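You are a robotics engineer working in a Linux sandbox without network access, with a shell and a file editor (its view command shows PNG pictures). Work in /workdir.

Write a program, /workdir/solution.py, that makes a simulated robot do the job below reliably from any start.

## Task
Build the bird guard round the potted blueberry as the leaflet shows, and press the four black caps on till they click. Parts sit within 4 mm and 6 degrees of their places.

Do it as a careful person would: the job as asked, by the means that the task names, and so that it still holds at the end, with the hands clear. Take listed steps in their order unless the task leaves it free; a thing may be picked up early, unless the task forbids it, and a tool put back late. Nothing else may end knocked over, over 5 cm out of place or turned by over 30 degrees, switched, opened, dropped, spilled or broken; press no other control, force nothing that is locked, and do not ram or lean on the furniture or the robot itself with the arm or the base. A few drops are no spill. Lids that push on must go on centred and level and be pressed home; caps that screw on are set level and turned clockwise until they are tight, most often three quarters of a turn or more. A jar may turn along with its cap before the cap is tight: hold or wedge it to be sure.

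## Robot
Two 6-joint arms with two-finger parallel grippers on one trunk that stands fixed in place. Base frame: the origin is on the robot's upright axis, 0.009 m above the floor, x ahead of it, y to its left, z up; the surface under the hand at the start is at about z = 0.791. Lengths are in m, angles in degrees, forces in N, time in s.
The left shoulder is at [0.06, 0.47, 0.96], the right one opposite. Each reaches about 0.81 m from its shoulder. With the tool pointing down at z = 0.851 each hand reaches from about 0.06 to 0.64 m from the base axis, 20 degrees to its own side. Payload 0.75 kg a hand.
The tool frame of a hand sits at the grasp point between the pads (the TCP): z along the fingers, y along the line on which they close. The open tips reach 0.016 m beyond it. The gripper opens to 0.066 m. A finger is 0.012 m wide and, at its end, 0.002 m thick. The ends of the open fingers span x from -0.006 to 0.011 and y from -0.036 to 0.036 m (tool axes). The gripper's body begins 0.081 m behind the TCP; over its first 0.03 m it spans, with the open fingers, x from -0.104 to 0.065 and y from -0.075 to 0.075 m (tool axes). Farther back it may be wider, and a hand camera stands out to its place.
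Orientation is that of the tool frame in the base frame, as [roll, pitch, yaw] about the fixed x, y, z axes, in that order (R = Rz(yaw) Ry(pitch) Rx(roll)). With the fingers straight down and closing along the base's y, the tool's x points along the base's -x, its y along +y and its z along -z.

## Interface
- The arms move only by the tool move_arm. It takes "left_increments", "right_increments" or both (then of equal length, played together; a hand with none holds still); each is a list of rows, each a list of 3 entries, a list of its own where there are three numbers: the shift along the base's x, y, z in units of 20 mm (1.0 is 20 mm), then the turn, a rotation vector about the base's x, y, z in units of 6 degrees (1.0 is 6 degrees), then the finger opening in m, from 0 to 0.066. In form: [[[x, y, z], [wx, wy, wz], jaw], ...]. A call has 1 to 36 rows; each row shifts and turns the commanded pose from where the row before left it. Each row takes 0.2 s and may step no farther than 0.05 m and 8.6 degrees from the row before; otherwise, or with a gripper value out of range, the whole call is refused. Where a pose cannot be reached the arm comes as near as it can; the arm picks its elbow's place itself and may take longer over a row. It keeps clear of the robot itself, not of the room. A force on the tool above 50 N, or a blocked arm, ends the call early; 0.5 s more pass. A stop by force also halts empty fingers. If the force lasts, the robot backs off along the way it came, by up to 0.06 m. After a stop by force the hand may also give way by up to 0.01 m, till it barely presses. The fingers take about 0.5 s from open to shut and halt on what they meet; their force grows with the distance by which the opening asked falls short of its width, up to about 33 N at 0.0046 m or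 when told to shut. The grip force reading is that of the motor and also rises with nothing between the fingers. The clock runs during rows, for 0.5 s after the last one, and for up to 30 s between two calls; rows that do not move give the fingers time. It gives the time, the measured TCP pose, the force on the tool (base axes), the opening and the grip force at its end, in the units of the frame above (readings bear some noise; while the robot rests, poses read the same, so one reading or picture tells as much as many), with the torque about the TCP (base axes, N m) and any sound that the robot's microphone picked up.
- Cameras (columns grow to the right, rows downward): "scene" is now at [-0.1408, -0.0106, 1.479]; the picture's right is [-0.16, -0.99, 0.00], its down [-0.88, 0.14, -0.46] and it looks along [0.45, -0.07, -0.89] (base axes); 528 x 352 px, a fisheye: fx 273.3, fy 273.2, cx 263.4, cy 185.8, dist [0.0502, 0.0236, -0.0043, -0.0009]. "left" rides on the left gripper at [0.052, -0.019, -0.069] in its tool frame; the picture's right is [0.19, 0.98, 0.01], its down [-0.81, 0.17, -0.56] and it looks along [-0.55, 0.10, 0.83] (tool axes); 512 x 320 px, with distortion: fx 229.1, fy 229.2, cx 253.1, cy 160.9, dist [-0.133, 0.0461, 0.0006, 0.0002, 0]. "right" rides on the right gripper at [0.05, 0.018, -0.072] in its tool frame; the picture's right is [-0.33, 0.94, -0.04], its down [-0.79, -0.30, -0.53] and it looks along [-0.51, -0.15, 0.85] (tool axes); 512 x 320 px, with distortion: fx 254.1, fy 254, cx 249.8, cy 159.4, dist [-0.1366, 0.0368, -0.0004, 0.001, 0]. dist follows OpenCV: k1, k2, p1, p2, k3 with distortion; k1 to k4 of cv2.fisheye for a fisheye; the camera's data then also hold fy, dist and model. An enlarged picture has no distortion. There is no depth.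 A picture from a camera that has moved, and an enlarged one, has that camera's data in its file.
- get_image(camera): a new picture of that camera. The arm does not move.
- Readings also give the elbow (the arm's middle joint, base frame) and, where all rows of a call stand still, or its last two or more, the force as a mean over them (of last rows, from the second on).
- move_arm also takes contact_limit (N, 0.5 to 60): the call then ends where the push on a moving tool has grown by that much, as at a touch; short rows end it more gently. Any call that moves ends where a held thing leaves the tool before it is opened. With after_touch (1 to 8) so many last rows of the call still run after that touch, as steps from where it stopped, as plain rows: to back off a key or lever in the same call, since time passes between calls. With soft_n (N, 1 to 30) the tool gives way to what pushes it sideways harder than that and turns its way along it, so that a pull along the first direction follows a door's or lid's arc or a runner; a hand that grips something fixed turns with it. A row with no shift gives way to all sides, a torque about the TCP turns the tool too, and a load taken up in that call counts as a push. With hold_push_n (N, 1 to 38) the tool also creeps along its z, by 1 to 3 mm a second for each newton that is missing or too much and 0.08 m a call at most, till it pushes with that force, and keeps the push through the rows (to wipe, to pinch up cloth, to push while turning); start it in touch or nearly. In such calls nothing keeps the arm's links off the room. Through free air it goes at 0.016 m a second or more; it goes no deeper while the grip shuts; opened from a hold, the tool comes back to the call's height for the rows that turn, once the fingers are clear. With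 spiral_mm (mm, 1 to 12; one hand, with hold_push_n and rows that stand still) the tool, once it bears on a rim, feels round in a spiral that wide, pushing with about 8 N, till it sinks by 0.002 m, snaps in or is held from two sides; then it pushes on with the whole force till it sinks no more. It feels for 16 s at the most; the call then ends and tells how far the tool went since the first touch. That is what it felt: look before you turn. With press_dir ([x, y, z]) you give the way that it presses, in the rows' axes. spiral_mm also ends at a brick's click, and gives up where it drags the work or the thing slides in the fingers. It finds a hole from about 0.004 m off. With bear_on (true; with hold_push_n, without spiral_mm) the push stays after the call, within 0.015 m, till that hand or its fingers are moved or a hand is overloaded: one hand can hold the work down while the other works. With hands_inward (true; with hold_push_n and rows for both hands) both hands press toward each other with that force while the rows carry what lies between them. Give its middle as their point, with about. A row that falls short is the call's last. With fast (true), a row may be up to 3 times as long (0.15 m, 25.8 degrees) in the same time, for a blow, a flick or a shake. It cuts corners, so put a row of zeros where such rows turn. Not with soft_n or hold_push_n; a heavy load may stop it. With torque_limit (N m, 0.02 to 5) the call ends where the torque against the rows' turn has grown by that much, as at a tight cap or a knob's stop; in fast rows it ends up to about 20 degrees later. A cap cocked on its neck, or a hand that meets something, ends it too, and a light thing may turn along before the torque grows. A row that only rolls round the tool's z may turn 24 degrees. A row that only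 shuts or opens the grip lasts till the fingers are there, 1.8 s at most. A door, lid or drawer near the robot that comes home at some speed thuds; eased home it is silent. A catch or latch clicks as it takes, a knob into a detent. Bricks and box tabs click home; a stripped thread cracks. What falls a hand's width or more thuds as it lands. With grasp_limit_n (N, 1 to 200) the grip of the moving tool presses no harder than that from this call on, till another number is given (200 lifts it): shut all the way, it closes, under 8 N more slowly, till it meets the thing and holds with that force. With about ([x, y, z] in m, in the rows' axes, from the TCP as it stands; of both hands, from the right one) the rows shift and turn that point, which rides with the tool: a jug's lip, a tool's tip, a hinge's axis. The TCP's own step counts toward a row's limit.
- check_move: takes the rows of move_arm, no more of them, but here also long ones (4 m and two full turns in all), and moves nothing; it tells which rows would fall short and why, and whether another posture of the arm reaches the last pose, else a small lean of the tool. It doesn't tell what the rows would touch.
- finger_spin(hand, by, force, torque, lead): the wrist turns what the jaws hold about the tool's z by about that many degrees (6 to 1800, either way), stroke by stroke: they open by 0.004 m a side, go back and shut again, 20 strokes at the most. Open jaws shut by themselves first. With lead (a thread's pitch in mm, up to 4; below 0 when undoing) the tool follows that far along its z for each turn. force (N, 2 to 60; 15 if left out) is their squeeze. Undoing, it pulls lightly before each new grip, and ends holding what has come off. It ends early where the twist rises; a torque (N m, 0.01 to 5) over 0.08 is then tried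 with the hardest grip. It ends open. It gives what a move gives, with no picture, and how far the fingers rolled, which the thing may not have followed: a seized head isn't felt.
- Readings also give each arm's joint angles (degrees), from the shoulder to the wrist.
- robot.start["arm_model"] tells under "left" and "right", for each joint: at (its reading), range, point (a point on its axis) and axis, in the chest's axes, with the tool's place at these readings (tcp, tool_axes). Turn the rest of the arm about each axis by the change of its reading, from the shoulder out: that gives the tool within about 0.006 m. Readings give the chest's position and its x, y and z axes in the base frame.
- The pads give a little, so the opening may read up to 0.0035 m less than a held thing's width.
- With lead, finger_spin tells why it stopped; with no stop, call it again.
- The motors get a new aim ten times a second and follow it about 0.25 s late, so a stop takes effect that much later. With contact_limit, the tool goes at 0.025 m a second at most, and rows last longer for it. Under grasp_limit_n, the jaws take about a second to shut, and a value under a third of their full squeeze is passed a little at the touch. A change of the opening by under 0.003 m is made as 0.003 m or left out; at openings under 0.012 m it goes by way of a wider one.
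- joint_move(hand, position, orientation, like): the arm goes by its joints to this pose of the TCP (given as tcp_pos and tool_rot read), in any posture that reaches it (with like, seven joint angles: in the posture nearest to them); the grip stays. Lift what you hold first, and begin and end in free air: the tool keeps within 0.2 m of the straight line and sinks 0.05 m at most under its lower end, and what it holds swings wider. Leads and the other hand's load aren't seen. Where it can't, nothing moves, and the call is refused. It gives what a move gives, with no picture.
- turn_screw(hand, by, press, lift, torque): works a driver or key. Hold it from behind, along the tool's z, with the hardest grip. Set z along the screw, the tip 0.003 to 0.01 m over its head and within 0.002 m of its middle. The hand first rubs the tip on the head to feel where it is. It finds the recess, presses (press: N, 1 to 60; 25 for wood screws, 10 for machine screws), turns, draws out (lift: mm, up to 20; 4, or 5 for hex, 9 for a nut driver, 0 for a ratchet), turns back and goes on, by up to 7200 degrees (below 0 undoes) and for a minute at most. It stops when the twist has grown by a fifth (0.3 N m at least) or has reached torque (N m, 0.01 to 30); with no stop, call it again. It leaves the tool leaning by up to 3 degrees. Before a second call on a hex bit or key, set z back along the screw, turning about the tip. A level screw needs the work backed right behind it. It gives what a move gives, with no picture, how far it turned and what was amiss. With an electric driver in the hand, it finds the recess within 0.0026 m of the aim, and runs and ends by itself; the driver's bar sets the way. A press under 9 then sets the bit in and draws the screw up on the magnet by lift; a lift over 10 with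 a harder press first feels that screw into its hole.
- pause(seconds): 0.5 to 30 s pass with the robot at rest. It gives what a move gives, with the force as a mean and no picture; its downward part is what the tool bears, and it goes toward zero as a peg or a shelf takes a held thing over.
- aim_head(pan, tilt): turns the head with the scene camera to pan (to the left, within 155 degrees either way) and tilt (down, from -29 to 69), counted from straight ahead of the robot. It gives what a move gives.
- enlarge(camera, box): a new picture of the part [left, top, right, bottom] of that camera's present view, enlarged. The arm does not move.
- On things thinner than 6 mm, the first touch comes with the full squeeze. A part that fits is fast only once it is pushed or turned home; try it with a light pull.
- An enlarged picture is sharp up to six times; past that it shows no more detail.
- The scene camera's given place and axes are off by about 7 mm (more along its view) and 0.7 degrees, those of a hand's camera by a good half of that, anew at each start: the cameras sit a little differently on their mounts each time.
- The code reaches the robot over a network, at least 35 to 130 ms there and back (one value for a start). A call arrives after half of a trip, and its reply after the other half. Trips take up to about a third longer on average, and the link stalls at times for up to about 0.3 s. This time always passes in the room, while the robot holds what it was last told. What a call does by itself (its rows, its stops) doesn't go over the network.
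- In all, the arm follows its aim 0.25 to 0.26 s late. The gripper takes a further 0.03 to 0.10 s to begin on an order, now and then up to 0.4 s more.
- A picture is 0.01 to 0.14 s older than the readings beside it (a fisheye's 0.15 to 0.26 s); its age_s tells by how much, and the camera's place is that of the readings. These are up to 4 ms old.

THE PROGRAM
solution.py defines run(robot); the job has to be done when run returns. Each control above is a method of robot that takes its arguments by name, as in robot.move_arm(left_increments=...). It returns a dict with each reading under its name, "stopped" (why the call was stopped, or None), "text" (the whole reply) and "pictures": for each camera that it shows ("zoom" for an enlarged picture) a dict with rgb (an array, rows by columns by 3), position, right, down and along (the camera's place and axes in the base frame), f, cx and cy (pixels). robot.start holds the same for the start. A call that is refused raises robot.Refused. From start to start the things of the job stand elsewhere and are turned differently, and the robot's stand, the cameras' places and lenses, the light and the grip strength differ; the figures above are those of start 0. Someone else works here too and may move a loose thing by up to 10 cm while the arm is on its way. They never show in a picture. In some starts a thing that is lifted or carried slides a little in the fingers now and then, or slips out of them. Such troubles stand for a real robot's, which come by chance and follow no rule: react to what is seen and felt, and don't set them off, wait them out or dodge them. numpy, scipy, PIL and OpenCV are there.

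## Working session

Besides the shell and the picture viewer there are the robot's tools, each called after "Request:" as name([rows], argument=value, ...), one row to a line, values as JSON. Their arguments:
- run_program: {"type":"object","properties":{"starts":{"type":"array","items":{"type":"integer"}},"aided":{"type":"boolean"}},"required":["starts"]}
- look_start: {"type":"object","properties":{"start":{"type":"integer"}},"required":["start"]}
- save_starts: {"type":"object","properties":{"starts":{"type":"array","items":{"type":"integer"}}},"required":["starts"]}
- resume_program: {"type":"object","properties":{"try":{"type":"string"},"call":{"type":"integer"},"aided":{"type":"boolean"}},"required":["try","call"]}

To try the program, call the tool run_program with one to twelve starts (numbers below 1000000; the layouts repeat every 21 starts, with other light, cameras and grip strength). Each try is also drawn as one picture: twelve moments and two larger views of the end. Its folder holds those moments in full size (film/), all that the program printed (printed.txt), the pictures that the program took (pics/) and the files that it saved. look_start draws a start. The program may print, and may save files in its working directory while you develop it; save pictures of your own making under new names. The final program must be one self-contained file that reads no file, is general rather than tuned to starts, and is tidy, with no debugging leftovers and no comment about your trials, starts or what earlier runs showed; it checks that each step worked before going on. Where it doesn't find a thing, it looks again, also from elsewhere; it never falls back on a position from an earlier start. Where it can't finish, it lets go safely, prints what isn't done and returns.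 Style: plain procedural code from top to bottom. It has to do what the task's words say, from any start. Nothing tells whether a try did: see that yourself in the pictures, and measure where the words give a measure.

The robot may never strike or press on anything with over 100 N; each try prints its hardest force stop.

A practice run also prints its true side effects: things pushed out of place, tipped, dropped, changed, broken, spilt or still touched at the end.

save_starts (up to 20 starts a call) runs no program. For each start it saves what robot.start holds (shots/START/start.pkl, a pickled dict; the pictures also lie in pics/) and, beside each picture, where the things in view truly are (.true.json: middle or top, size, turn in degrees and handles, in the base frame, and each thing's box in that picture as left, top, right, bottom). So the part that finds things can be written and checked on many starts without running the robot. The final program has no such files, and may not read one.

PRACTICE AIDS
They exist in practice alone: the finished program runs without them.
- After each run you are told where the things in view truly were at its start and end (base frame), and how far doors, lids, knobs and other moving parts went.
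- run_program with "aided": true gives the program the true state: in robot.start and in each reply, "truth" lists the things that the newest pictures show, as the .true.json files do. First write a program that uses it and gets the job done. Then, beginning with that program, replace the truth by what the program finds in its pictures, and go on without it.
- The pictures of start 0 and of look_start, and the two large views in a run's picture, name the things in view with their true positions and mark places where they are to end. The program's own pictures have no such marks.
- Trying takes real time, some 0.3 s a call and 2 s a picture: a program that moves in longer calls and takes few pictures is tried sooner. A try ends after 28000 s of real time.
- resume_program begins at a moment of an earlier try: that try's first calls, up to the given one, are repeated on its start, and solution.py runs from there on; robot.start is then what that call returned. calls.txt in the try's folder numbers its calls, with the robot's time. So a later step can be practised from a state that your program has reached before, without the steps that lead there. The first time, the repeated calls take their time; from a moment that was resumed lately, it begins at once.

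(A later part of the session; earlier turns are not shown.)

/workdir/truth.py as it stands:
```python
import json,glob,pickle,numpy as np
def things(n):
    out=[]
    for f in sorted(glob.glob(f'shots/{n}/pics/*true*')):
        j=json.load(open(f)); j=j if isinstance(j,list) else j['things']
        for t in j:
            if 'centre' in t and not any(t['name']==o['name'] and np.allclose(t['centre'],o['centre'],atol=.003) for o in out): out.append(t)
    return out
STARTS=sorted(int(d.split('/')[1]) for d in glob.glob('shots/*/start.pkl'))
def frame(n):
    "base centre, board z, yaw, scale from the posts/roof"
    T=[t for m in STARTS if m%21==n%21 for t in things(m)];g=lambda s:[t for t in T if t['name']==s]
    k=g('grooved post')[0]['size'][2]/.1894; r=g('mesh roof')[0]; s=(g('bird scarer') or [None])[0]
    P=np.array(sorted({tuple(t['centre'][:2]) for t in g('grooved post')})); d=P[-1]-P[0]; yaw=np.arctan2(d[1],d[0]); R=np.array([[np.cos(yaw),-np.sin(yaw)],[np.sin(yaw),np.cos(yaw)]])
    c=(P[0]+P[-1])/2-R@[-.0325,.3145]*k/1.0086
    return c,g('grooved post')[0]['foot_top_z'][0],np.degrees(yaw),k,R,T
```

```bash
cd /workdir && cat src/g_skills.py src/h_main.py
```

```text
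# ---------------------------------------------------------------- measuring on the way

# How a part may sit in its seat: mm sideways and upward, degrees of tilt and yaw.
PLAY = {'saucer': (3, 2, 3, 0), 'plant': (2, 2, 2, 0), 'post': (0.5, 6, 0.4, 1), 'panel': (0.5, 10, 0.3, 0.3),
        'roof': (1.5, 3, 1.5, 1), 'scarer': (1, 4, 3, 0)}


def likest(kind, pose, wanted):
    """Of the poses that the part's symmetry makes the same, the one nearest to that wanted."""
    M = inv(pose) @ wanted
    angle, fold = heading([M[X, X] + M[Y, Y], M[Y, X] - M[X, Y]]), FOLD.get(kind, 0.01)
    return pose @ turn(Z, fold * round(angle / fold))


def slippage(hand):
    """Typical steps of the part between the fingers."""
    rock = 0.008 if arms[hand]['held']['kind'] in ('post', 'panel') else 0.02
    return np.diag([0.003, 0.001, 0.003, rock, 0.07, rock]) @ np.kron(np.eye(2), tool_pose(hand)[:3, :3].T)


def hold(hand, part):
    arms[hand].update(held=part, grip=inv(part['pose']) @ tool_pose(hand))


def squared(part, tool):
    """The part's pose, with the faces of a post or panel laid flat between the pads."""
    if part['kind'] not in ('post', 'panel'):
        return part['pose']
    M = inv(tool) @ part['pose']
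    normal = M[:3, np.abs(M[Y, :2]).argmax()]
    M = nudge(np.eye(4), [0, 0, 0, *np.cross(normal, [0, normal[Y], 0])]) @ M
    return tool @ shift(y=-M[Y, 3]) @ M


def match_held(hand, views):
    """The best match for a held part; if that is poor, it may have turned far in the fingers."""
    part, tool = arms[hand]['held'], tool_pose(hand)
    kind, hiding, guess = part['kind'], blockers(part), squared(part, tool)
    guesses = guess @ turn(Z, span(16, 8) if kind == 'scarer' else [0])
    pose, score = best_match(views, kind, guesses, slippage(hand), hiding, tool[:3, 3])
    if score < SURE[kind] + 0.1:
        swing, skew = grid(span(45, 15), span(30, 30) if kind == 'cap' else [0])
        guesses = tool @ turn(Z, skew) @ turn(Y, swing) @ inv(tool) @ guess
        freedom = slippage(hand) * np.c_[[2, 2, 2, 4, 2, 4]]
        turned, better = best_match(views, kind, guesses, freedom, hiding, tool[:3, 3])
        if better > score + 0.06:
            return turned, better
    return pose, score


def match_loose(part, views):
    """The best match for a part that is left to itself; a cap may have rolled, and another part may be cocked."""
    kind, hiding, guesses = part['kind'], blockers(part), [part['pose']]
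    if kind == 'cap':
        guesses += [cap_near(view, middle_of(part), 0.021, hiding)[0] for view in views]
    pose, score = best_match(views, kind, guesses, loose_leeway(kind), hiding)
    if kind not in ('base', 'cap'):
        cocked, better = best_match(views, kind, guesses, leeway(4, 4, 3, 3), hiding)
        if better > score + 0.06:
            return cocked, better
    return pose, score


def match(part, views, freedom=None):
    """Bring a part's pose up to date, whether it is held, loose, or left with just that freedom."""
    kind, hand = part['kind'], holder(part)
    if hand:
        pose, score = match_held(hand, views)
    elif freedom is None:
        pose, score = match_loose(part, views)
    else:
        pose, score = best_match(views, kind, [part['pose']], freedom, blockers(part))
    part['lost'] = score < SURE[kind] - 0.05
    if part['lost']:
        raise Setback(f'the {kind} is not seen where it should be')
    part['pose'] = likest(kind, pose, part['pose'])
    if hand:
        hold(hand, part)


def bearer(kind, seat):
    """The part of the guard on which a part sits."""
    under = [t for t in guard() if t['kind'] == {'cap': 'post', 'scarer': 'roof'}.get(kind, 'base')]
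    return min(under, key=lambda t: np.linalg.norm((t['pose'] - things[0]['pose'] @ seat)[:2, 3]))


def place(kind, seat):
    """Where a seat is now."""
    pose, under = things[0]['pose'] @ seat, bearer(kind, seat)
    if under is not things[0]:
        pose[:2, 3] = apply(under['pose'], [0, 0, pose[Z, 3] - under['pose'][Z, 3]])[:2]
    return pose


def on_board(pose):
    return shift(z=state['board height'] - pose[Z, 3]) @ upright(pose)


def follow_guard(views, *along):
    """Follow the guard if it has been pushed a little; say whether its base was seen well."""
    base = things[0]
    pose, score = best_match(views, 'base', [base['pose']], leeway(0.7, 0, 0, 0.3), blockers(base))
    pushed, better = best_match(views, 'base', [base['pose']], leeway(5, 0, 0, 1.5), blockers(base))
    if better > score + 0.12:
        pose, score = pushed, better
    if score > SURE['base']:
        move_group([*guard(), *along], pose)
    return score > SURE['base']


def measure(part, seat):
    """Measure a part and the guard in the same pictures; give the step from the part to its seat."""
    kind, hand, under = part['kind'], holder(part), bearer(part['kind'], seat)
    mouth = apply(place(kind, seat), mm(block((-25, 25), (-25, 25), (DEPTH[kind] - 35, DEPTH[kind]))))
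    views, whole = look(np.vstack([body(part), mouth])), look(body(things[0]), ['scene'])
    follow_guard(whole, *[part] * (not hand))
    own = [part], slippage(hand) if hand else leeway(*PLAY[kind])
    match(part, views, own[1])
    fit(views + whole, [(guard(), leeway(1, 0.1, 0, 0.3)), own], blockers(), (6, 4, 3, 2))
    if under is not things[0]:
        top = {'kind': 'pin' if kind == 'cap' else 'roof', 'pose': under['pose']}
        hiding = blockers(under) + [top]
        top['pose'], score = best_match(views, top['kind'], [top['pose']], leeway(1.5, 0, 0, 0), hiding[:-1])
        if score > 0.35:
            fit(views, [([top], leeway(1, 0, 0, 0)), own], hiding)
            under['pose'] = top['pose']
    if hand:
        hold(hand, part)
    return between(part['pose'], likest(kind, place(kind, seat), part['pose']))


def sits(part, seat):
    """Check whether a part that was left at this seat is home in it, and if so count it to the guard."""
    kind = part['kind']
    if kind == 'cap':
        part['fitted'] = part.get('clicked')
    else:
        miss = measure(part, seat)
        part['fitted'] = np.linalg.norm(miss[:3]) < 0.0035 and np.linalg.norm(miss[3:]) < np.radians(4.5)
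    if part['fitted'] and kind in ('post', 'panel'):
        part['pose'] = place(kind, seat)
    return part['fitted']


def watch(hand, part):
    """Put the idle hand's camera where it sees the part's lower end, from another side than the head does."""
    target, standing = part['pose'][:3, 3], without(things, part) + arm_things(OTHER[hand])
    obstacles = barrier(surroundings() + arm_things(OTHER[hand]))
    marks = apply(part['pose'], shapes[part['kind']]['edges'][::3, :3])
    weights = np.exp((target[Z] - marks[:, Z]) / 0.08)
    head_ray = unit(target - camera_pose('scene')[:3, 3])

    def merit(q):
        eye = forward(hand, q) @ arms[hand]['mount']
        seen = ~hidden(eye[:3, 3], marks, standing + arm_things(hand, q, OPEN))
        shown = len(lens_pixels(hand, eye, marks)) / len(marks) * len(lens_pixels(hand, eye, [target - [0, 0, 0.04]]))
        ray = target - eye[:3, 3]
        return shown * weights[seen].sum() / weights.sum() * np.linalg.norm(np.cross(unit(ray), head_ray)) \
            - np.linalg.norm(ray) - 0.15 * (q is not arms[hand]['q'])

    aim = (target + middle_of(part)) / 2
    choice = viewpoints(hand, aim, heading(target - shoulder(hand)) + span(60, 15), (40, 52, 64, 76), (0.24, 0.3, 0.38))
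    for q in sorted([arms[hand]['q'], *choice], key=merit, reverse=True):
        if gap(cloud(arm_things(hand, q, OPEN)), obstacles, 0.05) > 0.035:
            if q is not arms[hand]['q']:
                travel(hand, q, OPEN)
            return


def search(kind):
    """Look for a part with the hands' cameras, first where the head's view is blocked."""
    whole, spots = overview(), bench_spots(0.02).reshape(-1, 3) + [0, 0, 0.005]
    obstacles = barrier(surroundings())
    spots = spots[[gap(spot[None], obstacles) > 0 for spot in spots]]
    open_to_head = framed(whole, spots) & ~hidden(whole['eye'][:3, 3], spots, blockers())
    doubt = np.where(open_to_head, 1, 6)
    near = np.linalg.norm(spots[:, None] - spots, axis=2) < 0.11
    while doubt.sum() > 0.1 * len(spots) and not loose(kind):
        best = (near @ doubt).argmax()
        patch, hand = {'kind': 'roof', 'pose': shift(*spots[best])}, 'left' if spots[best, Y] > 0 else 'right'
        doubt[near[best]] = 0
        with suppress(Setback):
            watch(hand, patch)
        for view in look(body(patch), [hand], 0.04):
            shared = spots[open_to_head & framed(view, spots) & ~hidden(view['eye'][:3, 3], spots, blockers())]
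            if len(shared):
                ratios = np.divide(*[colours_at(v, project(v, shared)[None]) for v in (view, whole)])
                view['white'] = whole['white'] * np.median(ratios, axis=(0, 1))
                find_parts(view, kind)


# ---------------------------------------------------------------- handling

SQUEEZE = {'saucer': 14, 'plant': 8, 'scarer': 5}  # in N; all else takes the hardest grip


def gripped(hand):
    width = mm(WIDTH[arms[hand]['held']['kind']])
    return 0.4 * width < arms[hand]['width'] < 1.3 * width + 0.003


def take(hand, part, grip):
    """Close on a part, unless a second look shows that it lies otherwise."""
    kind, planned = part['kind'], part['pose']
    travel(hand, inverse(hand, drawn_back(kind, planned @ grip)), jaw_gap(kind, grip))
    match(part, look(body(part), margin=0.025))
    change = between(planned, part['pose'])
    if not holder(part) and (np.linalg.norm(change[:3]) > 0.008 or np.linalg.norm(change[3:]) > 0.2):
        return False
    tool = part['pose'] @ grip
    glide(hand, nudge(tool, 0.7 * between(tool, drawn_back(kind, tool))))
    glide(hand, tool)
    settle(hand, tool, 0.001)
    set_jaw(hand, 0, grasp_limit_n=SQUEEZE.get(kind, 200))
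    hold(hand, part)
    if not gripped(hand):
        let_go(hand)
        raise Setback(f'the {hand} hand missed the {kind}')
    return True


def let_go(hand):
    kind = arms[hand]['held']['kind']
    arms[hand]['held'] = None
    set_jaw(hand, jaw_gap(kind, arms[hand]['grip']))
    glide(hand, drawn_back(kind, tool_pose(hand)))


def lift(hand, height):
    feel(hand, shift(z=height) @ forward(hand, arms[hand]['aim']), step=0.005)


def move_base():
    """Slide the base a little if the arms then reach round it better. Say whether that is settled."""
    base, goal = things[0], best_stand()
    grip, costs = grips('base')
    grip, costs = (twins('base', np.eye(4))[:, None] @ grip).reshape(-1, 4, 4), np.tile(costs, 4)
    stops = [(base['pose'][None], 0, 0), (goal[None], 0, 0)]
    cost, g, hand = min((*cheapest(hand, base, (grip, costs), stops)[:2], hand) for hand in SIDE)
    if base.get('slid') or cost == np.inf or np.allclose(goal, base['pose']):
        return True
    if not take(hand, base, grip[g]):
        return False
    base['slid'] = True
    feel(hand, shift(z=0.001) @ goal @ arms[hand]['grip'], step=0.005)
    let_go(hand)
    base['pose'] = on_board(base['pose'])
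    if not follow_guard(look(body(base), margin=0.03)):
        raise Setback('the base is not where it was slid')
    return True


def hand_over(hand, meeting, grip):
    part = arms[hand]['held']
    travel(hand, inverse(hand, meeting @ arms[hand]['grip']))
    part['pose'] = part['pose'] @ turn(Z, 180)
    hold(hand, part)
    take(OTHER[hand], part, grip)
    let_go(hand)


def put_down(hand, pose):
    """Set the held part down in this pose; if it has turned in the fingers, as it hangs."""
    arm, part = arms[hand], arms[hand]['held']
    travel(hand, inverse(hand, shift(z=0.02) @ pose @ arm['grip']))
    with suppress(Setback):
        watch(OTHER[hand], part)
        match(part, look(body(part)))
    if np.linalg.norm(between(part['pose'], pose)[3:]) > 0.1:
        pose = shift(z=body(dict(part, pose=pose))[:, Z].min() - body(part)[:, Z].min()) @ part['pose']
    glide(hand, shift(z=0.001) @ pose @ arm['grip'], step=0.004)
    let_go(hand)


def lay_aside(hand):
    """Set the held part down on the board, whichever way up it is."""
    part = arms[hand]['held']
    hanging = turn(Z, np.arange(0, 360, 15)) @ part['pose']
    poses = np.concatenate([resting(part['kind'], stance, free_spots(part), relief()) for stance in hanging])
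    cost, _, poses = cheapest(hand, part, (arms[hand]['grip'][None], np.zeros(1)), [(poses, 0.03, 0)])
    if cost < np.inf:
        put_down(hand, poses[0])


def line_up(hand, seat, offset):
    """Bring the held part to this offset from its seat, as the cameras see them."""
    arm, part, planned = arms[hand], arms[hand]['held'], arms[hand]['grip']
    for _ in range(3):
        measure(part, seat)
        if np.linalg.norm(between(planned, arm['grip'])[3:]) > 0.2:
            raise Setback(f"the {part['kind']} has turned in the fingers")
        goal = place(part['kind'], seat) @ offset
        miss = between(part['pose'], goal)
        near = np.linalg.norm(miss[:2]) + 0.06 * np.linalg.norm(miss[3:]) < 0.005
        tool = shift(z=0 if near else 0.005) @ goal @ arm['grip']
        glide(hand, tool, step=0.005)
        settle(hand, tool, 0.0007, inv(arm['grip'])[:3, 3])
        if near:
            return


def way_in(hand, kind, seat):
    """The offsets from its seat through which a part is led in.

    A post dips one corner of its foot into the socket, slides to the socket's corner, and stands up there."""
    if kind != 'post':
        above, inside = {'saucer': (12, 1), 'plant': (19, 0.5), 'panel': (167, 129)}.get(
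            kind, (DEPTH[kind] + 4, DEPTH[kind] - 9))
        return shift(z=mm([above, inside]))
    toward = np.sign(apply(inv(place(kind, seat)), shoulder(hand))[:2])
    corner = shift(*toward * mm(POST_HALF))
    return [shift(*mm([*-toward * inset, DEPTH[kind] + height])) @ corner @ turn(Y, tilt * toward[X])
            @ turn(X, -tilt * toward[Y]) @ inv(corner)
            for inset, height, tilt in ((2, 4, 4), (2, -3, 4), (-1.5, -4, 4), (-1, -7, 0), (0, -13, 0))]


def bear_down(hand, point):
    """Push straight down at this point, harder and harder, till something clicks. Say whether it did."""
    arm, clicks = arms[hand], state['clicks']
    joints, axes = joint_axes(hand, arm['q'])
    slack, per_newton = arm['command'], -GIVE * np.cross(axes, point - joints)[:, Z]
    with suppress(Setback):
        for force in (8, 14, 20, 25, 30, 34, 38, 42, 46, 50):
            send(hand, [slack + f * per_newton for f in (force - 3, force, force)])
            if state['clicks'] > clicks:
                break
    send(hand, np.linspace(arm['command'], resting_command(hand), 4)[1:])
    return state['clicks'] > clicks


def seat_part(hand, seat, release):
    """Carry the held part over its seat, put it in, and let go at the pose of release."""
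    arm, part = arms[hand], arms[hand]['held']
    kind, release = part['kind'], inv(things[0]['pose']) @ release
    early = release[Z, 3] - seat[Z, 3]
    seat = shift(z=-early) @ release
    way = way_in(hand, kind, seat)
    travel(hand, inverse(hand, shift(z=0.008) @ place(kind, seat) @ way[0] @ arm['grip']))
    watch(OTHER[hand], part)
    clicks = state['clicks']
    for scope in (0, 0, 0.0008, 0.0012, 0.0012):
        aside = shift(*chance.normal(0, scope, 2))
        line_up(hand, seat, aside @ way[0])
        feel(hand, *[place(kind, seat) @ aside @ offset @ arm['grip'] for offset in way[1:]], step=0.002)
        miss = measure(part, seat)
        if np.linalg.norm(miss[:2]) < 0.007 and -miss[Z] < way[-1][Z, 3] + 0.005:
            break
        lift(hand, way[0][Z, 3] - way[-1][Z, 3] + 0.008)
    else:
        raise Setback(f'the {kind} does not go into its place')
    if -miss[Z] - early > 0.002:
        lift(hand, miss[Z] + early + 0.001 + tool_pose(hand)[Z, 3] - forward(hand, arm['aim'])[Z, 3])
    part['clicked'] = kind == 'cap' and (state['clicks'] > clicks or bear_down(hand, part['pose'][:3, 3]))
    part['pose'] = likest(kind, place(kind, seat), part['pose'])
    let_go(hand)
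# ---------------------------------------------------------------- the job

def wake(robot):
    """Take the first readings and raise both arms out of the view."""
    start = robot.start
    state.update({'robot': robot, 'lens': dict(start['pictures']), 'head error': np.eye(4), 'clicks': 0,
                  'board height': 0.81})
    for hand in SIDE:
        mount = inv(read_pose(start, hand)) @ given_pose(start['pictures'][hand])
        arms[hand] = {'shoulder': shift(*shoulder(hand)), 'offsets': np.zeros(6), 'flex': np.zeros(6),
                      'given mount': mount, 'mount': mount, 'jaw': OPEN, 'held': None}
    take_readings(start)
    draw_robot()
    draw_kit(0.00102)
    for hand, arm in arms.items():
        arm['command'] = resting_command(hand)
        drawn_in = np.r_[arm['q'][0], REST[1:5], arm['q'][5]]
        drive(hand, np.vstack([np.linspace(a, b, int(stride(hand, a, b) / 0.03) + 2)[1:]
                               for a, b in ((arm['q'], drawn_in), (drawn_in, REST))]))


def candidates(kind, seat):
    """The parts to choose from: one in a hand, else one at the seat, else any that could topple, else all."""
    if not loose(kind):
        take_stock()
    if not loose(kind):
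        search(kind)
    if not loose(kind):
        raise Setback(f'no loose {kind} is to be found')
    held = [part for part in loose(kind) if holder(part)]
    there = [part for part in loose(kind) if stands_at(part, place(kind, seat))]
    astray = [part for part in loose(kind) if not any(stands_at(part, pose) for pose in holder_poses(kind))]
    return held or there or astray or loose(kind)


def advance(kind, seat):
    """Take a part of this kind one step nearer to the seat; say whether it sits there now."""
    parts = candidates(kind, seat)
    if not holder(parts[0]) and stands_at(parts[0], place(kind, seat)) and sits(parts[0], seat):
        return True
    trip = plan(parts, things[0]['pose'] @ seat)
    hand, part = trip['hand'], trip['part']
    if not holder(part):
        part['pose'] = trip['poses'][0]
        if take(hand, part, trip['grip']):
            lift(hand, headroom(part, place(kind, seat)))
            if kind != 'cap':
                match(part, look(body(part), margin=0.025))
    elif not gripped(hand):
        raise Setback(f'the {kind} has slipped out of the {hand} hand')
    elif trip['way'] == 'hand over':
        hand_over(hand, trip['poses'][-1], trip['next grip'])
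    elif trip['way'] == 'put down':
        put_down(hand, trip['poses'][-1])
    else:
        seat_part(hand, seat, trip['poses'][-1])
    return False


def take_stock():
    """After a setback, draw both arms back and see afresh where everything is."""
    for hand, arm in arms.items():
        if arm['held'] is things[0]:
            let_go(hand)
            things[0]['pose'] = on_board(things[0]['pose'])
        if arm['held'] and not gripped(hand):
            things[:] = without(things, arm['held'])
            arm['held'] = None
        with suppress(Setback):
            if arm['held']:
                glide(hand, shift(z=headroom(arm['held'], things[0]['pose'] @ state['seat'])) @ tool_pose(hand))
            else:
                rest(hand)
    view = overview()
    if not follow_guard([view]):
        pose, score = find_base(view)
        if score > SURE['base']:
            move_group(guard(), on_board(likest('base', pose, things[0]['pose'])))
            follow_guard([view])
    if not any(arm['held'] for arm in arms.values()):
        survey(view)


def persevere(step, *arguments):
    """Repeat a step till it says that it is done, and take stock after each setback."""
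    for _ in range(20):
        try:
            if step(*arguments):
                return
        except Setback as trouble:
            print(f'Setback: {trouble}.')
            take_stock()
    raise Setback('twenty attempts were not enough')


def leave_off():
    """Set down what the hands still hold, and draw them back."""
    for hand, arm in arms.items():
        with suppress(Setback):
            if arm['held']:
                lay_aside(hand)
        with suppress(Setback):
            rest(hand)


def run(robot):
    fitted = 0
    try:
        wake(robot)
        face_board()
        survey(calibrate())
        persevere(move_base)
        for kind, state['seat'] in seats():
            persevere(advance, kind, state['seat'])
            fitted += 1
        print('The bird guard is built, and all four caps have clicked.')
    except (Setback, robot.Refused) as trouble:
        print(f"Stopped, since {trouble}. Not fitted: {', '.join(kind for kind, _ in seats()[fitted:])}.")
    if things:
        leave_off()
```

```bash
cd /workdir && ps aux | grep -c "t43"; ps aux | grep t43 | head; cat t43.py; cat off.py; cat dev.py
```

```text
3
agent     9141  0.0  0.0   4320  2612 ?        S    14:56   0:00 grep t43
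"collect cap candidates: every fitted pose at every spot"
exec(open('off.py').read())
D=sorted(glob.glob('runs/019_start*')+glob.glob('runs/02[01]_start*'));F=[]
for d in D:
    S=sorted(glob.glob(d+'/o/*survey.pkl'));F+=S[:1]+[f for f in S if int(f[-15:-11])>400][:1]
F+=sorted(glob.glob('runs/022_start22/o/*search.pkl'))
out={}
for f in F[int(sys.argv[1])::2]:
    (v,),_,T=dump(f);things[:]=without(things,*loose('cap'));hiding=blockers()
    G=[middle_of(t)-min((u['centre'] for u in T if u['name']==NAME['post']),key=lambda c:np.linalg.norm(middle_of(t)-c),default=middle_of(t)) for t in things if t['kind']=='post']
    G=[g for g in G if np.linalg.norm(g)<.02];g=np.mean(G,0) if G else np.zeros(3)
    C=[]
    for u in T:
        if u['name']=='post cap' and u['centre'][2]<.9 and not any(np.linalg.norm(u['centre']+g-c[0])<.004 for c in C): C.append((u['centre']+g,u['tilt'],u['yaw']))
    if 'search' in f: C=[(np.array([.683,.147,.809]),84,-180)]*int(framed(v,np.array([[.683,.147,.809]]))[0])
    R=[];middle=shapes['cap']['middle'];DS=dark_spots(v,24)
    for i,spot in enumerate(DS+[c[0] for c in C]):
        spots=shift(*spot)@shift(*grid(span(.015,.0015),span(.015,.0015)))
        for k,(family,count) in enumerate(((stances('cap'),1),(lying([83],12),6),(lying([62,108],12),4),(turn(Y,[180]),1))):
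            for guess in sweep(v,edge_field(v,1),'cap',(spots@s@shift(*-middle) for s in family),count):
                R.append((i if i<len(DS) else -1,k,*best_match([v],'cap',[guess],leeway(1,.3,2,5),hiding)))
    out[f]=(C,DS,R);print(f,len(R),flush=True)
pickle.dump(out,open('capset%s.pkl'%sys.argv[1],'wb'))
"offline harness"
import glob,pickle,time,sys,os
for f in sorted(glob.glob('/workdir/src/[a-z]_*.py')): exec(compile(open(f).read(),f,'exec'))
np.set_printoptions(precision=2,suppress=True,linewidth=170)
class Replay:
    def __init__(s,L): s.L=L;s.i=0
    def enlarge(s,camera,box):
        u=(box[0]+box[2])/2;v=(box[1]+box[3])/2
        return {'pictures':{'zoom':s.L[1+int(round((u-160)/102))+3*(v>180)]['pic']}}
def load(n):
    L=[l for l in pickle.load(open(f'runs/014_start{n}/log.pkl','rb')) if l['tag']!='move']
    state.update({'robot':Replay(L),'lens':{'scene':L[0]['pic']},'head error':np.eye(4)}); things.clear()
    T=[]
    for l in L:
        for t in l['truth']:
            if not any(t['name']==o['name'] and t['centre']==o['centre'] for o in T): T.append(t)
    return T
def tile(ims,cols):
    W=max(i.shape[1] for i in ims);rows=[]
    for r in range(0,len(ims),cols):
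        row=np.zeros((max(i.shape[0] for i in ims[r:r+cols]),W*cols,3),np.uint8)
        for k,i in enumerate(ims[r:r+cols]): row[:i.shape[0],k*W:k*W+i.shape[1]]=i
        rows.append(row)
    return np.vstack(rows)
def bgr(v): return np.clip(v['image'][...,::-1]-20,0,255).astype(np.uint8)
NS=[0,2,3,7,13,16,18,33]
def overlay(v,ths,blockers=(),sc=1,im=None,gain=1.3):
    if im is None: im=cv2.resize((255*(bgr(v)/255.)**(1/gain)).astype(np.uint8),None,fx=sc,fy=sc,interpolation=cv2.INTER_CUBIC)
    for t in ths:
        if not len(shapes[t['kind']]['edges']): continue
        p,n,i=draw_edges(v,t['pose'],outline(v,t['kind'],t['pose'],[b for b in blockers if b is not t]));p,n=p[i],n[i]
        if not len(p): continue
        o,w=nearest_edges(v,p,n,2)
        for a,oo,ww in zip(p,o,w): cv2.circle(im,tuple(np.round(((a+.5)*sc-.5)*8).astype(int).tolist()),7,(0,255,255) if ww>0 and abs(oo)<1 else (0,0,255),-1,cv2.LINE_AA,3)
    return im
NAME={'base':'guard base','post':'grooved post','panel':'mesh panel','roof':'mesh roof','saucer':'little saucer','plant':'potted blueberry','scarer':'bird scarer','cap':'post cap'}
def fake_arms(n=4):
    s=pickle.load(open(f'shots/{n}/start.pkl','rb'))
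    for hand in SIDE:
        mount=inv(read_pose(s,hand))@given_pose(s['pictures'][hand])
        arms[hand]={'shoulder':shift(*shoulder(hand)),'offsets':np.zeros(6),'flex':np.zeros(6),'given mount':mount,'mount':mount,'jaw':OPEN,'held':None,'q':REST.copy(),'width':OPEN}
    draw_robot()
exec(open('truth.py').read().replace('def things','def tthings').replace(' things(m)',' tthings(m)'))
def world(n):
    "things from the truth of layout n"
    c,z,yaw,k,R,T=frame(n);draw_kit(k/1000);state['board height']=z
    B=shift(*c,z)@turn(Z,yaw);state['board']={'kind':'board','pose':B@shift(-mm(37.5))}
    things[:]=[{'kind':'base','pose':B,'fitted':True},state['board']]
    state['room'] = [{'kind': 'stand', 'pose': np.eye(4)}, {'kind': 'bench', 'pose': state['board']['pose']}]
    for kind in HOLDERS:
        for x,y in HOLDERS[kind]: things.append({'kind':kind,'pose':state['board']['pose']@shift(mm(x),mm(y))})
    for kind in('saucer','plant','roof','cap'):
        seen=[]
        for t in T:
            if t['name']==NAME[kind] and not any(np.linalg.norm(np.subtract(t['centre'],s)[:2])<.012 for s in seen) and len(seen)<COUNT.get(kind,1):
                seen.append(t['centre']);p=np.array(t['centre']);P=shift(p[0],p[1],floor_height(p))
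                things.append({'kind':kind,'pose':P@(LYING[chance.integers(24)] if kind=='cap' else turn(Z,yaw))})
def gs(T): return 't%.0f h%.0f'%(180-lean(T),heading(T[:3,2]))
def ck(run,n,c):
    (s,a,t),lens,step,args=pickle.load(open(f'runs/{run}_start{n}/ck/{c}.pkl','rb'))
    state.update(s,lens=lens);arms.update(a);things[:]=t;draw_robot();draw_kit(state['scale']);return args
def dump(path):
    (s,a,t),vs,part,T=pickle.load(open(path,'rb'))
    state.update(s);arms.update(a);things[:]=t;draw_robot();draw_kit(state['scale'])
    for v in vs:
        if 'white' in v and int(path.split('runs/')[1][:3])<=20: v['white']=np.float32(.6*v['white']+.4*v['white'].mean())
    return [dict({'white':state.get('white'),**v},image=cv2.imdecode(v['image'],1).astype(np.float32)+20) for v in vs],part,T
def md(d): return np.r_[d[:3] * 1000, np.degrees(d[3:])].round(1)
def floor_height(p): return float(height_at(relief(),np.array(p)))
def crop(v,t,r=32,sc=2):
    p=np.clip(project(v,middle_of(t)).astype(int),r,np.array(v['image'].shape[1::-1])-r);w={k:v[k] for k in('camera','f','eye')}
    w.update(image=v['image'][p[1]-r:p[1]+r,p[0]-r:p[0]+r],centre=v['centre']-p+r);return overlay(w,[t],things,sc,gain=1.6)
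def label(im,s): cv2.putText(im,s,(1,11),0,.38,(255,255,0),1,cv2.LINE_AA);return im
LYING=shift(z=.0125)@lying([83],15)@shift(z=-.0165)
# ================================================================ DEV ONLY
import pickle as _pk, time as _tm, traceback as _tb, os as _os
np.set_printoptions(precision=1, suppress=True, linewidth=200)
_D = {'n': 0, 't': 0, 'truth': [], 'pic': 0, 'calls': [], 'w0': _tm.time()}
_NAME = {'base':'guard base','post':'grooved post','panel':'mesh panel','roof':'mesh roof','saucer':'little saucer','plant':'potted blueberry','scarer':'bird scarer','cap':'post cap'}
def log(*a):
    with open('log.txt', 'a') as f: print('#%d %.0fs' % (_D['n'], _D['t']), *a, file=f)
def md(d): return np.r_[d[:3] * 1000, np.degrees(d[3:])]
class _Robot:
    def __init__(s, r): s.r = r; s.start = r.start; s.Refused = r.Refused
    def __getattr__(s, name):
        def call(**k):
            rep = getattr(s.r, name)(**k); _D['n'] += 1; _D['t'] = rep.get('t', _D['t'])
            if rep.get('truth') and rep.get('pictures'):
                if _D.get('last') not in ('enlarge', 'get_image'): _D['truth'] = []
                _D['truth'] += rep['truth']
            _D['last'] = name
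            if name == 'move_arm':
                _D['calls'].append((_D['n'], {h: arms[h].get('command') for h in arms}, {a: b for a, b in rep.items() if a not in ('pictures', 'truth')}))
                odd = [l for l in rep['text'].replace('. ', '\n').split('\n') if any(w in l.lower() for w in ('sound', 'click', 'thud', 'reach', 'micro', 'heard'))]
                if rep['stopped'] or odd: log('!!', rep['stopped'], odd)
            return rep
        return call
def _overlay(v, ths, blk):
    im = (255 * (np.clip(v['image'][..., ::-1] - 20, 0, 255) / 255.) ** .75).astype(np.uint8).copy()
    for t in ths:
        p, n, i = draw_edges(v, t['pose'], outline(v, t['kind'], t['pose'], without(blk, t))); p, n = p[i], n[i]
        if not len(p): continue
        o, w = nearest_edges(v, p, n, 2)
        for a, oo, ww in zip(p, o, w): cv2.circle(im, tuple(np.round(a * 8).astype(int).tolist()), 7, (0, 255, 255) if ww > 0 and abs(oo) < 1 else (0, 0, 255), -1, cv2.LINE_AA, 3)
    return im
def _save(tag, views, ths, blk):
    if not views: return
    _os.makedirs('o', exist_ok=True)
    ims = [_overlay(v, ths, blk) for v in views]; H = max(i.shape[0] for i in ims)
    cv2.imwrite('o/%04d_%s.jpg' % (_D['n'], tag), np.hstack([np.pad(i, ((0, H - i.shape[0]), (0, 4), (0, 0))) for i in ims]), [1, 90])
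def _world(): return ({k: v for k, v in state.items() if k not in ('robot', 'lens')}, arms, things)
def _dump(tag, views, part):
    _os.makedirs('o', exist_ok=True)
    vs = [dict({k: v[k] for k in ('camera', 'f', 'centre', 'eye', 'white') if k in v}, image=cv2.imencode('.jpg', np.clip(v['image'] - 19.5, 0, 255).astype(np.uint8), [1, 97])[1]) for v in views]
    _pk.dump((_world(), vs, part, _D['truth']), open('o/%04d_%s.pkl' % (_D['n'], tag), 'wb'))
def _err(part):
    c = [u for u in _D['truth'] if u['name'] == _NAME[part['kind']] and 'centre' in u]
    if not c: return ''
    u = min(c, key=lambda u: np.linalg.norm(middle_of(part) - u['centre']))
    return 'err %s lean %.1f/%s' % (1000 * (middle_of(part) - u['centre']), lean(part['pose']), u.get('tilt'))
def ckpt(tag, *args):
    _os.makedirs('ck', exist_ok=True)
    _pk.dump((_world(), {c: dict(l, rgb=np.zeros(l['rgb'].shape[:2] + (0,))) for c, l in state['lens'].items()}, _D.get('step'), args), open('ck/%d.pkl' % _D['n'], 'wb')); log('CKPT', tag, 'wall %.0f cpu %.0f' % (_tm.time() - _D['w0'], _tm.process_time()))
def _wrap(name):
    def deco(g):
        f = globals()[name]; globals()[name] = lambda *a, **k: g(f, *a, **k)
    return deco
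@_wrap('best_match')
def _(f, *a, **k):
    r = f(*a, **k); _D['score'] = r[1]; return r
@_wrap('match')
def _(f, part, views, *a):
    P = part['pose']; _D['views'] = views; _dump(part['kind'], views, part)
    try: return f(part, views, *a)
    finally:
        log('match', part['kind'], ''.join(v['camera'][0] for v in views), '%.2f' % _D['score'], md(between(P, part['pose'])), '' if _D.get('meas') else _err(part))
        _save(part['kind'], views, [part], blockers())
@_wrap('measure')
def _(f, part, seat):
    B = things[0]['pose']; _D['meas'] = 1
    try: r = f(part, seat)
    finally: _D['meas'] = 0
    log('  to seat', md(r), 'base', md(between(B, things[0]['pose']))[[0, 1, 2, 5]], _err(part)); _save(part['kind'], _D['views'], guard() + [part], blockers()); return r
@_wrap('plan')
def _(f, *a):
    p = f(*a); log('plan', p['hand'], p['way'], '%.1f' % p['cost'], 'grip', p['grip'][:3, 3] * 1000, 't%.0f' % (180 - lean(p['grip'])), [inverse(p['hand'], P @ p['grip']).round().astype(int).tolist() for P in p['poses']]); return p
@_wrap('take')
def _(f, hand, part, grip):
    r = f(hand, part, grip); log('took', hand, part['kind'], r, 'width %.1f' % (arms[hand]['width'] * 1000), state['reply'][hand + '_gripper_force'], md(between(grip, arms[hand]['grip'])) if r else ''); return r
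@_wrap('persevere')
def _(f, *a):
    _D['step'] = len(guard()) - 1; ckpt('step %d %s' % (_D['step'], a[1:2])); return f(*a)
@_wrap('sits')
def _(f, part, seat):
    n = _D['n']; r = f(part, seat)
    if _D['n'] > n and not r: log('NOT SEATED', part['kind'])
    return r
@_wrap('match_held')
def _(f, *a):
    r = f(*a); _D['score'] = r[1]; return r
@_wrap('match_loose')
def _(f, *a):
    r = f(*a); _D['score'] = r[1]; return r
@_wrap('seat_part')
def _(f, *a):
    ckpt('seat_part', *a); return f(*a)
@_wrap('survey')
def _(f, view):
    r = f(view); log('survey', *['%s%d' % (t['kind'][:2], 100 * t.get('score', 0)) for t in things if t['kind'] != 'board' and not t.get('fitted')]); _save('survey', [view], things, things); _dump('survey', [view], None); return r
@_wrap('find_parts')
def _(f, view, kind, *a):
    if view['camera'] != 'scene': _dump('search', [view], None)
    r = f(view, kind, *a)
    if view['camera'] != 'scene': log('search', view['camera'], kind, [(1000 * middle_of(t), t['score']) for t in loose(kind)]); _save('search', [view], things, things)
    return r
@_wrap('solve_calibration')
def _(f, s):
    r = f(s); _pk.dump((s, _world()), open('cal.pkl', 'wb'))
    res = np.array([md(between(r[0], forward(h, q + reading_error(h, q)) @ arms[h]['mount'] @ shift(*(r[1] - 1) * T[:3, 3]) @ T)) for h, q, T in s])
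    log('calibration n', len(s), 'k %.4f' % (r[1] * state['scale'] * 1000), 'rms*10', res.std(0) * 10, r[0][:3, 3] * 1000, *[arms[h]['offsets'] for h in SIDE]); return r
@_wrap('advance')
def _(f, *a):
    try: return f(*a)
    except Setback as e:
        log('SETBACK', e, [fr.name for fr in _tb.extract_tb(e.__traceback__) if fr.name not in ('_', '<lambda>')][1:]); _D['bad'] = _D.get('bad', 0) + 1
        if _D['bad'] > _D.get('patience', 8): raise RuntimeError('too many')
        raise
@_wrap('bear_down')
def _(f, hand, point):
    ckpt('bear_down', hand, point); _D['press'] = tool_pose(hand), hand
    try: return f(hand, point)
    finally: _D['press'] = None
@_wrap('send')
def _(f, hand, *a, **k):
    try: return f(hand, *a, **k)
    finally:
        if _D.get('press'): log('  press', md(between(_D['press'][0], tool_pose(hand))), state['reply'][hand + '_wrist_force'], state['clicks'])
def restore(robot, path):
    (s, a, t), lens, _D['step'], args = _pk.load(open(path, 'rb'))
    state.update(s, robot=robot, lens=lens); arms.update(a); things[:] = t; draw_robot(); draw_kit(state['scale']); _D['n'] = int(path.split('/')[-1][:-4])
    return args
def steps(first=0, last=99):
    for i, (kind, seat) in enumerate(seats()):
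        if first <= i <= last:
            state['seat'] = seat; persevere(advance, kind, seat)
    leave_off(); ckpt('end')
_run = run
def run(robot):
    try: experiment(_Robot(robot))
    except Exception as e:
        log(_tb.format_exc()); print('FAILED', repr(e))
    _pk.dump(_D['calls'], open('calls.pkl', 'wb'))
```

```bash
cd /workdir && grep -H "left the tool" runs/*/log.txt | cut -c1-150; cat lg.sh rg.sh; cat tr.py; cat cl.py
```

```text
runs/016_start2/log.txt:#183 290s !! stopped in row 6 (right hand): the held thing left the tool; the commanded pose is now the measured one []
runs/016_start2/log.txt:#183 290s SETBACK the right arm was stopped (stopped in row 6 (right hand): the held thing left the tool; the commanded pose i
runs/019_start3/log.txt:#571 776s !! stopped in row 3 (left hand): the held thing left the tool; the commanded pose is now the measured one []
runs/021_start34/log.txt:#231 361s !! stopped in row 5 (left hand): the held thing left the tool; the commanded pose is now the measured one []
runs/021_start34/log.txt:#231 361s SETBACK the left arm was stopped (stopped in row 5 (left hand): the held thing left the tool; the commanded pose is
runs/021_start34/log.txt:#373 563s !! stopped in row 6 (left hand): the held thing left the tool; the commanded pose is now the measured one []
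runs/021_start34/log.txt:#373 563s SETBACK the left arm was stopped (stopped in row 6 (left hand): the held thing left the tool; the commanded pose is
runs/021_start35/log.txt:#117 197s !! stopped in row 8 (right hand): the held thing left the tool; the commanded pose is now the measured one []
runs/021_start35/log.txt:#117 197s SETBACK the right arm was stopped (stopped in row 8 (right hand): the held thing left the tool; the commanded pose 
runs/021_start35/log.txt:#126 210s !! stopped in row 14 (right hand): the held thing left the tool; the commanded pose is now the measured one []
runs/021_start35/log.txt:#126 210s SETBACK the right arm was stopped (stopped in row 14 (right hand): the held thing left the tool; the commanded pose
runs/021_start46/log.txt:#497 757s !! stopped in row 3 (left hand): the held thing left the tool; the commanded pose is now the measured one []
#!/bin/bash
# lg.sh run start [pattern]
grep -v -e '^  File' -e '^    ' -e '^$' -e Traceback -e '^During' runs/$1_start$2/log.txt | grep -E "${3:-.}" | sed -E 's/^#([0-9]+) [0-9]+s/\1/; s/ +/ /g; s/\[ /[/g; s/ \]/]/g; s/\. / /g; s/\.\]/]/g; s/, /,/g; s/-0([] ])/0\1/g' | cut -c1-${W:-150}
#!/bin/bash
# rg.sh run start from to [pattern]
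./lg.sh $1 $2 "$5" | awk -v a=$3 -v b=$4 '$1>=a && $1<=b' | grep -v CKPT | sed -E 's/ base \[[^]]*\]//'
"tr.py run start name : history of truth for a thing's kind"
import pickle,sys,glob,numpy as np
run,n,name=sys.argv[1:4];seen=[]
a,b=map(int,sys.argv[4:6]) if len(sys.argv)>4 else (0,9999)
for f in sorted(glob.glob(f'runs/{run}_start{n}/o/*.pkl')):
    c=int(f.split('/')[-1][:4])
    if a<=c<=b:
      for t in pickle.load(open(f,'rb'))[3]:
        if name in t['name'] and 'centre' in t:
            key=np.r_[t['centre'],t.get('tilt',0)/2000]
            if t['centre'][2]<float(sys.argv[6] if len(sys.argv)>6 else 9) and not any(np.abs(key-s).max()<.003 for s in seen): seen.append(key);print(c,t['centre'],t['yaw'],t.get('tilt'))
import pickle,sys,glob,numpy as np
np.set_printoptions(precision=1,suppress=True,linewidth=200)
run,n,h,a,b=sys.argv[1:6]
c=pickle.load(open(glob.glob(f'runs/{run}_start{n}/calls.pkl')[0],'rb'))
last=None
for k,cmd,r in c:
    if int(a)<=k<=int(b):
        p=np.array(r[h+'_tcp_pos'])*1000; q=np.delete(r[h+'_joint angles'],2)
        print(k,'t%.1f'%r['t'],p if last is None else p-last,'w%.1f'%(r[h+'_gripper_width']*1000),'cmd-q',cmd[h]-q,'F',np.round(r[h+'_wrist_force']),r.get('heard',''))
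        last=p
```

```bash
cd /workdir && W=130 ./rg.sh 016 2 176 190; echo; W=130 ./rg.sh 019 3 565 580; echo; W=130 ./rg.sh 021 34 225 240; echo;  W=130 ./rg.sh 021 34 362 382; echo; W=130 ./rg.sh 021 35 108 118; echo; W=170 ./rg.sh 021 46 455 510
```

```text
178 took right post True width 22.4 27.0 [-0.6 -0.3 -0.7 -0.2 -0.1 0]
181 match post sr 0.71 [1 0 1.2 0.3 -0.5 -0.4] err [5.1 0.9 0.7] lean 0.4/1
181 plan right seat 0.6 grip [0.3 -0.6 156.6] t65 [[11,32,81,70,72,-109]]
183 !! stopped in row 6 (right hand): the held thing left the tool; the commanded pose is now the measured one []
183 SETBACK the right arm was stopped (stopped in row 6 (right hand): the held thing left the tool; the commanded pose is now the 

567 match cap slr 0.62 [0.9 -0.6 1 -1.2 -2.5 0] 
568 to seat [0.4 -0.2 -7 1.6 3 0] err [2.3 -4.5 0.4] lean 3.4/3
570 press [0.3 -0.1 -0.4 0.3 -0.5 -0.1] [2.0,-0.5,13.6] 0
571 !! stopped in row 3 (left hand): the held thing left the tool; the commanded pose is now the measured one []
571 press [-0.6 0.2 -10.4 0.7 0.4 0] [0.9,-1.5,0.6] 0
572 press [0 0.1 -8.4 0.9 0 -0.2] [2.2,-2.4,-6.8] 0
574 plan left seat 0.0 grip [-5.9 0 30.7] t55 [[46,35,63,-38,36,48],[33,35,63,38,37,-48]]
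577 match cap lr 0.70 [4.9 -1 2.5 0 -0.3 0] err [2.4 -4.2 -1.1] lean 0.4/0

227 took left post True width 21.5 33.3 [0 0.5 0.1 0.2 0.1 0.1]
230 match post sl 0.57 [0.8 1.1 0.2 0.5 -0.2 0.2] err [3.7 -6.4 29] lean 0.4/1
230 plan left hand over 1.8 grip [-0.2 0.1 153.6] t45 [[41,4,97,41,54,-66]]
231 !! stopped in row 5 (left hand): the held thing left the tool; the commanded pose is now the measured one []
231 SETBACK the left arm was stopped (stopped in row 5 (left hand): the held thing left the tool; the commanded pose is now the me
239 survey ro71 po80 po77 pa95 pa86 pa85 pa83 sc80 ca87 ca86 ca72
239 plan left hand over 2.1 grip [0 0 153.7] t45 [[14,35,69,46,76,-95],[49,15,71,31,62,-47]]

365 match panel slr 0.78 [0.9 0.1 0.2 0 -0.4 0] err [2.5 -5.6 0] lean 1.4/1
368 took left panel True width 2.6 32.9 [-1.2 -0.4 0.9 -0.1 -0.1 0.4]
372 match panel slr 0.74 [1.7 -0.6 -0.2 -0.1 0 0.3] err [2.1 -6.4 0] lean 1.9/2
372 plan left hand over 1.9 grip [0.2 -40.5 138.6] t75 [[40,9,111,96,48,-116]]
373 !! stopped in row 6 (left hand): the held thing left the tool; the commanded pose is now the measured one []
373 SETBACK the left arm was stopped (stopped in row 6 (left hand): the held thing left the tool; the commanded pose is now the me
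381 survey ro71 pa97 pa91 sc78 ca87 ca72
381 plan left hand over 2.1 grip [0 -40 137.4] t75 [[18,30,100,86,70,-131],[48,19,97,97,40,-112]]

111 match saucer slr 0.91 [0 0.3 -1.1 -0.3 0.2 0] 
111 to seat [0.1 -0.3 1 0.3 -0.2 0] err [2.7 0.2 0] lean 0.4/0
111 plan right seat 0.0 grip [0 0 54.3] t56 [[46,19,123,-64,67,139],[55,45,71,-62,67,107]]
113 match plant r 0.81 [0.2 -0.6 0 0 -0.1 0] err [5.2 -0.5 1.6] lean 0.0/0
116 took right plant True width 53.1 5.4 [0 -0.3 -1.4 -0.2 0.1 0.3]
117 !! stopped in row 8 (right hand): the held thing left the tool; the commanded pose is now the measured one []
117 SETBACK the right arm was stopped (stopped in row 8 (right hand): the held thing left the tool; the commanded pose is now the 

455 match cap slr 0.67 [0.1 0.1 -0.1 -0.8 2.3 0] 
455 to seat [0.7 0.1 -6.1 -0.6 -1.9 0] err [3.9 6.1 -0.4] lean 2.0/2
457 press [0.9 0.1 -0.7 -0.9 0.6 0.7] [10.1,-1.6,12.9] 0
458 press [1.1 0.1 -0.9 -0.9 0.4 0.8] [-5.8,2.1,16.8] 0
459 !! None ['heard: snap']
459 press [1.3 0 -1.8 -0.8 0.6 0.8] [3.3,-0.6,22.4] 1
460 press [1.4 -0.1 -1.6 -1.2 0.6 0.9] [16.0,-4.3,1.2] 1
470 survey sc77 ca83 ca82 ca77
470 plan left seat 3.5 grip [-7.7 2.6 30.9] t57 [[13,58,43,22,64,140],[46,40,52,-22,33,45]]
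473 match cap sl 0.84 [-0.1 -0.2 -0.9 -0.1 0.3 -2.6] err [2.5 7.5 1.4] lean 82.4/84
477 took left cap True width 23.0 21.2 [-0.6 0.9 -0.6 0 -0.1 0]
478 plan left seat 0.3 grip [-8.3 3.5 30.3] t57 [[46,40,53,-23,33,45]]
483 match cap lr 0.84 [1.4 0.4 0.4 0.4 -0.1 0] 
483 to seat [-2.4 -2.6 -27.2 -1.1 -0.3 0] err [4.8 7.1 0.8] lean 1.2/1
493 match cap lr 0.79 [0.2 -0.1 -0.7 0 -0.5 0] 
493 to seat [-0.7 0.4 -6.4 0.4 1.3 0] err [4.5 7.3 1] lean 1.4/1
495 press [0.3 0.1 -0.4 0 -0.2 -0.1] [-1.0,-0.1,10.9] 1
496 press [0.5 0.7 -0.7 -0.1 0 0.1] [1.7,-2.5,16.2] 1
497 !! stopped in row 3 (left hand): the held thing left the tool; the commanded pose is now the measured one []
497 press [-3.7 -1.4 -16 1.3 1.5 -0.1] [-4.9,4.3,-2.0] 1
498 press [-4 -2.9 -12.4 1.2 0.9 0] [3.8,-3.8,-5.4] 1
500 plan right seat 0.1 grip [-5.9 0 30.3] t55 [[42,36,59,-7,30,8],[39,36,58,14,31,-17]]
504 match cap sr 0.73 [6.6 -3.2 1.5 0.4 -0.1 0] err [3.8 6.3 0.1] lean 0.4/0
507 took right cap True width 23.7 21.1 [-0.7 -0.9 2 0.3 0.1 0.1]
508 plan right seat 0.0 grip [-6.6 -0.9 32.3] t55 [[42,36,59,-7,31,8]]
```

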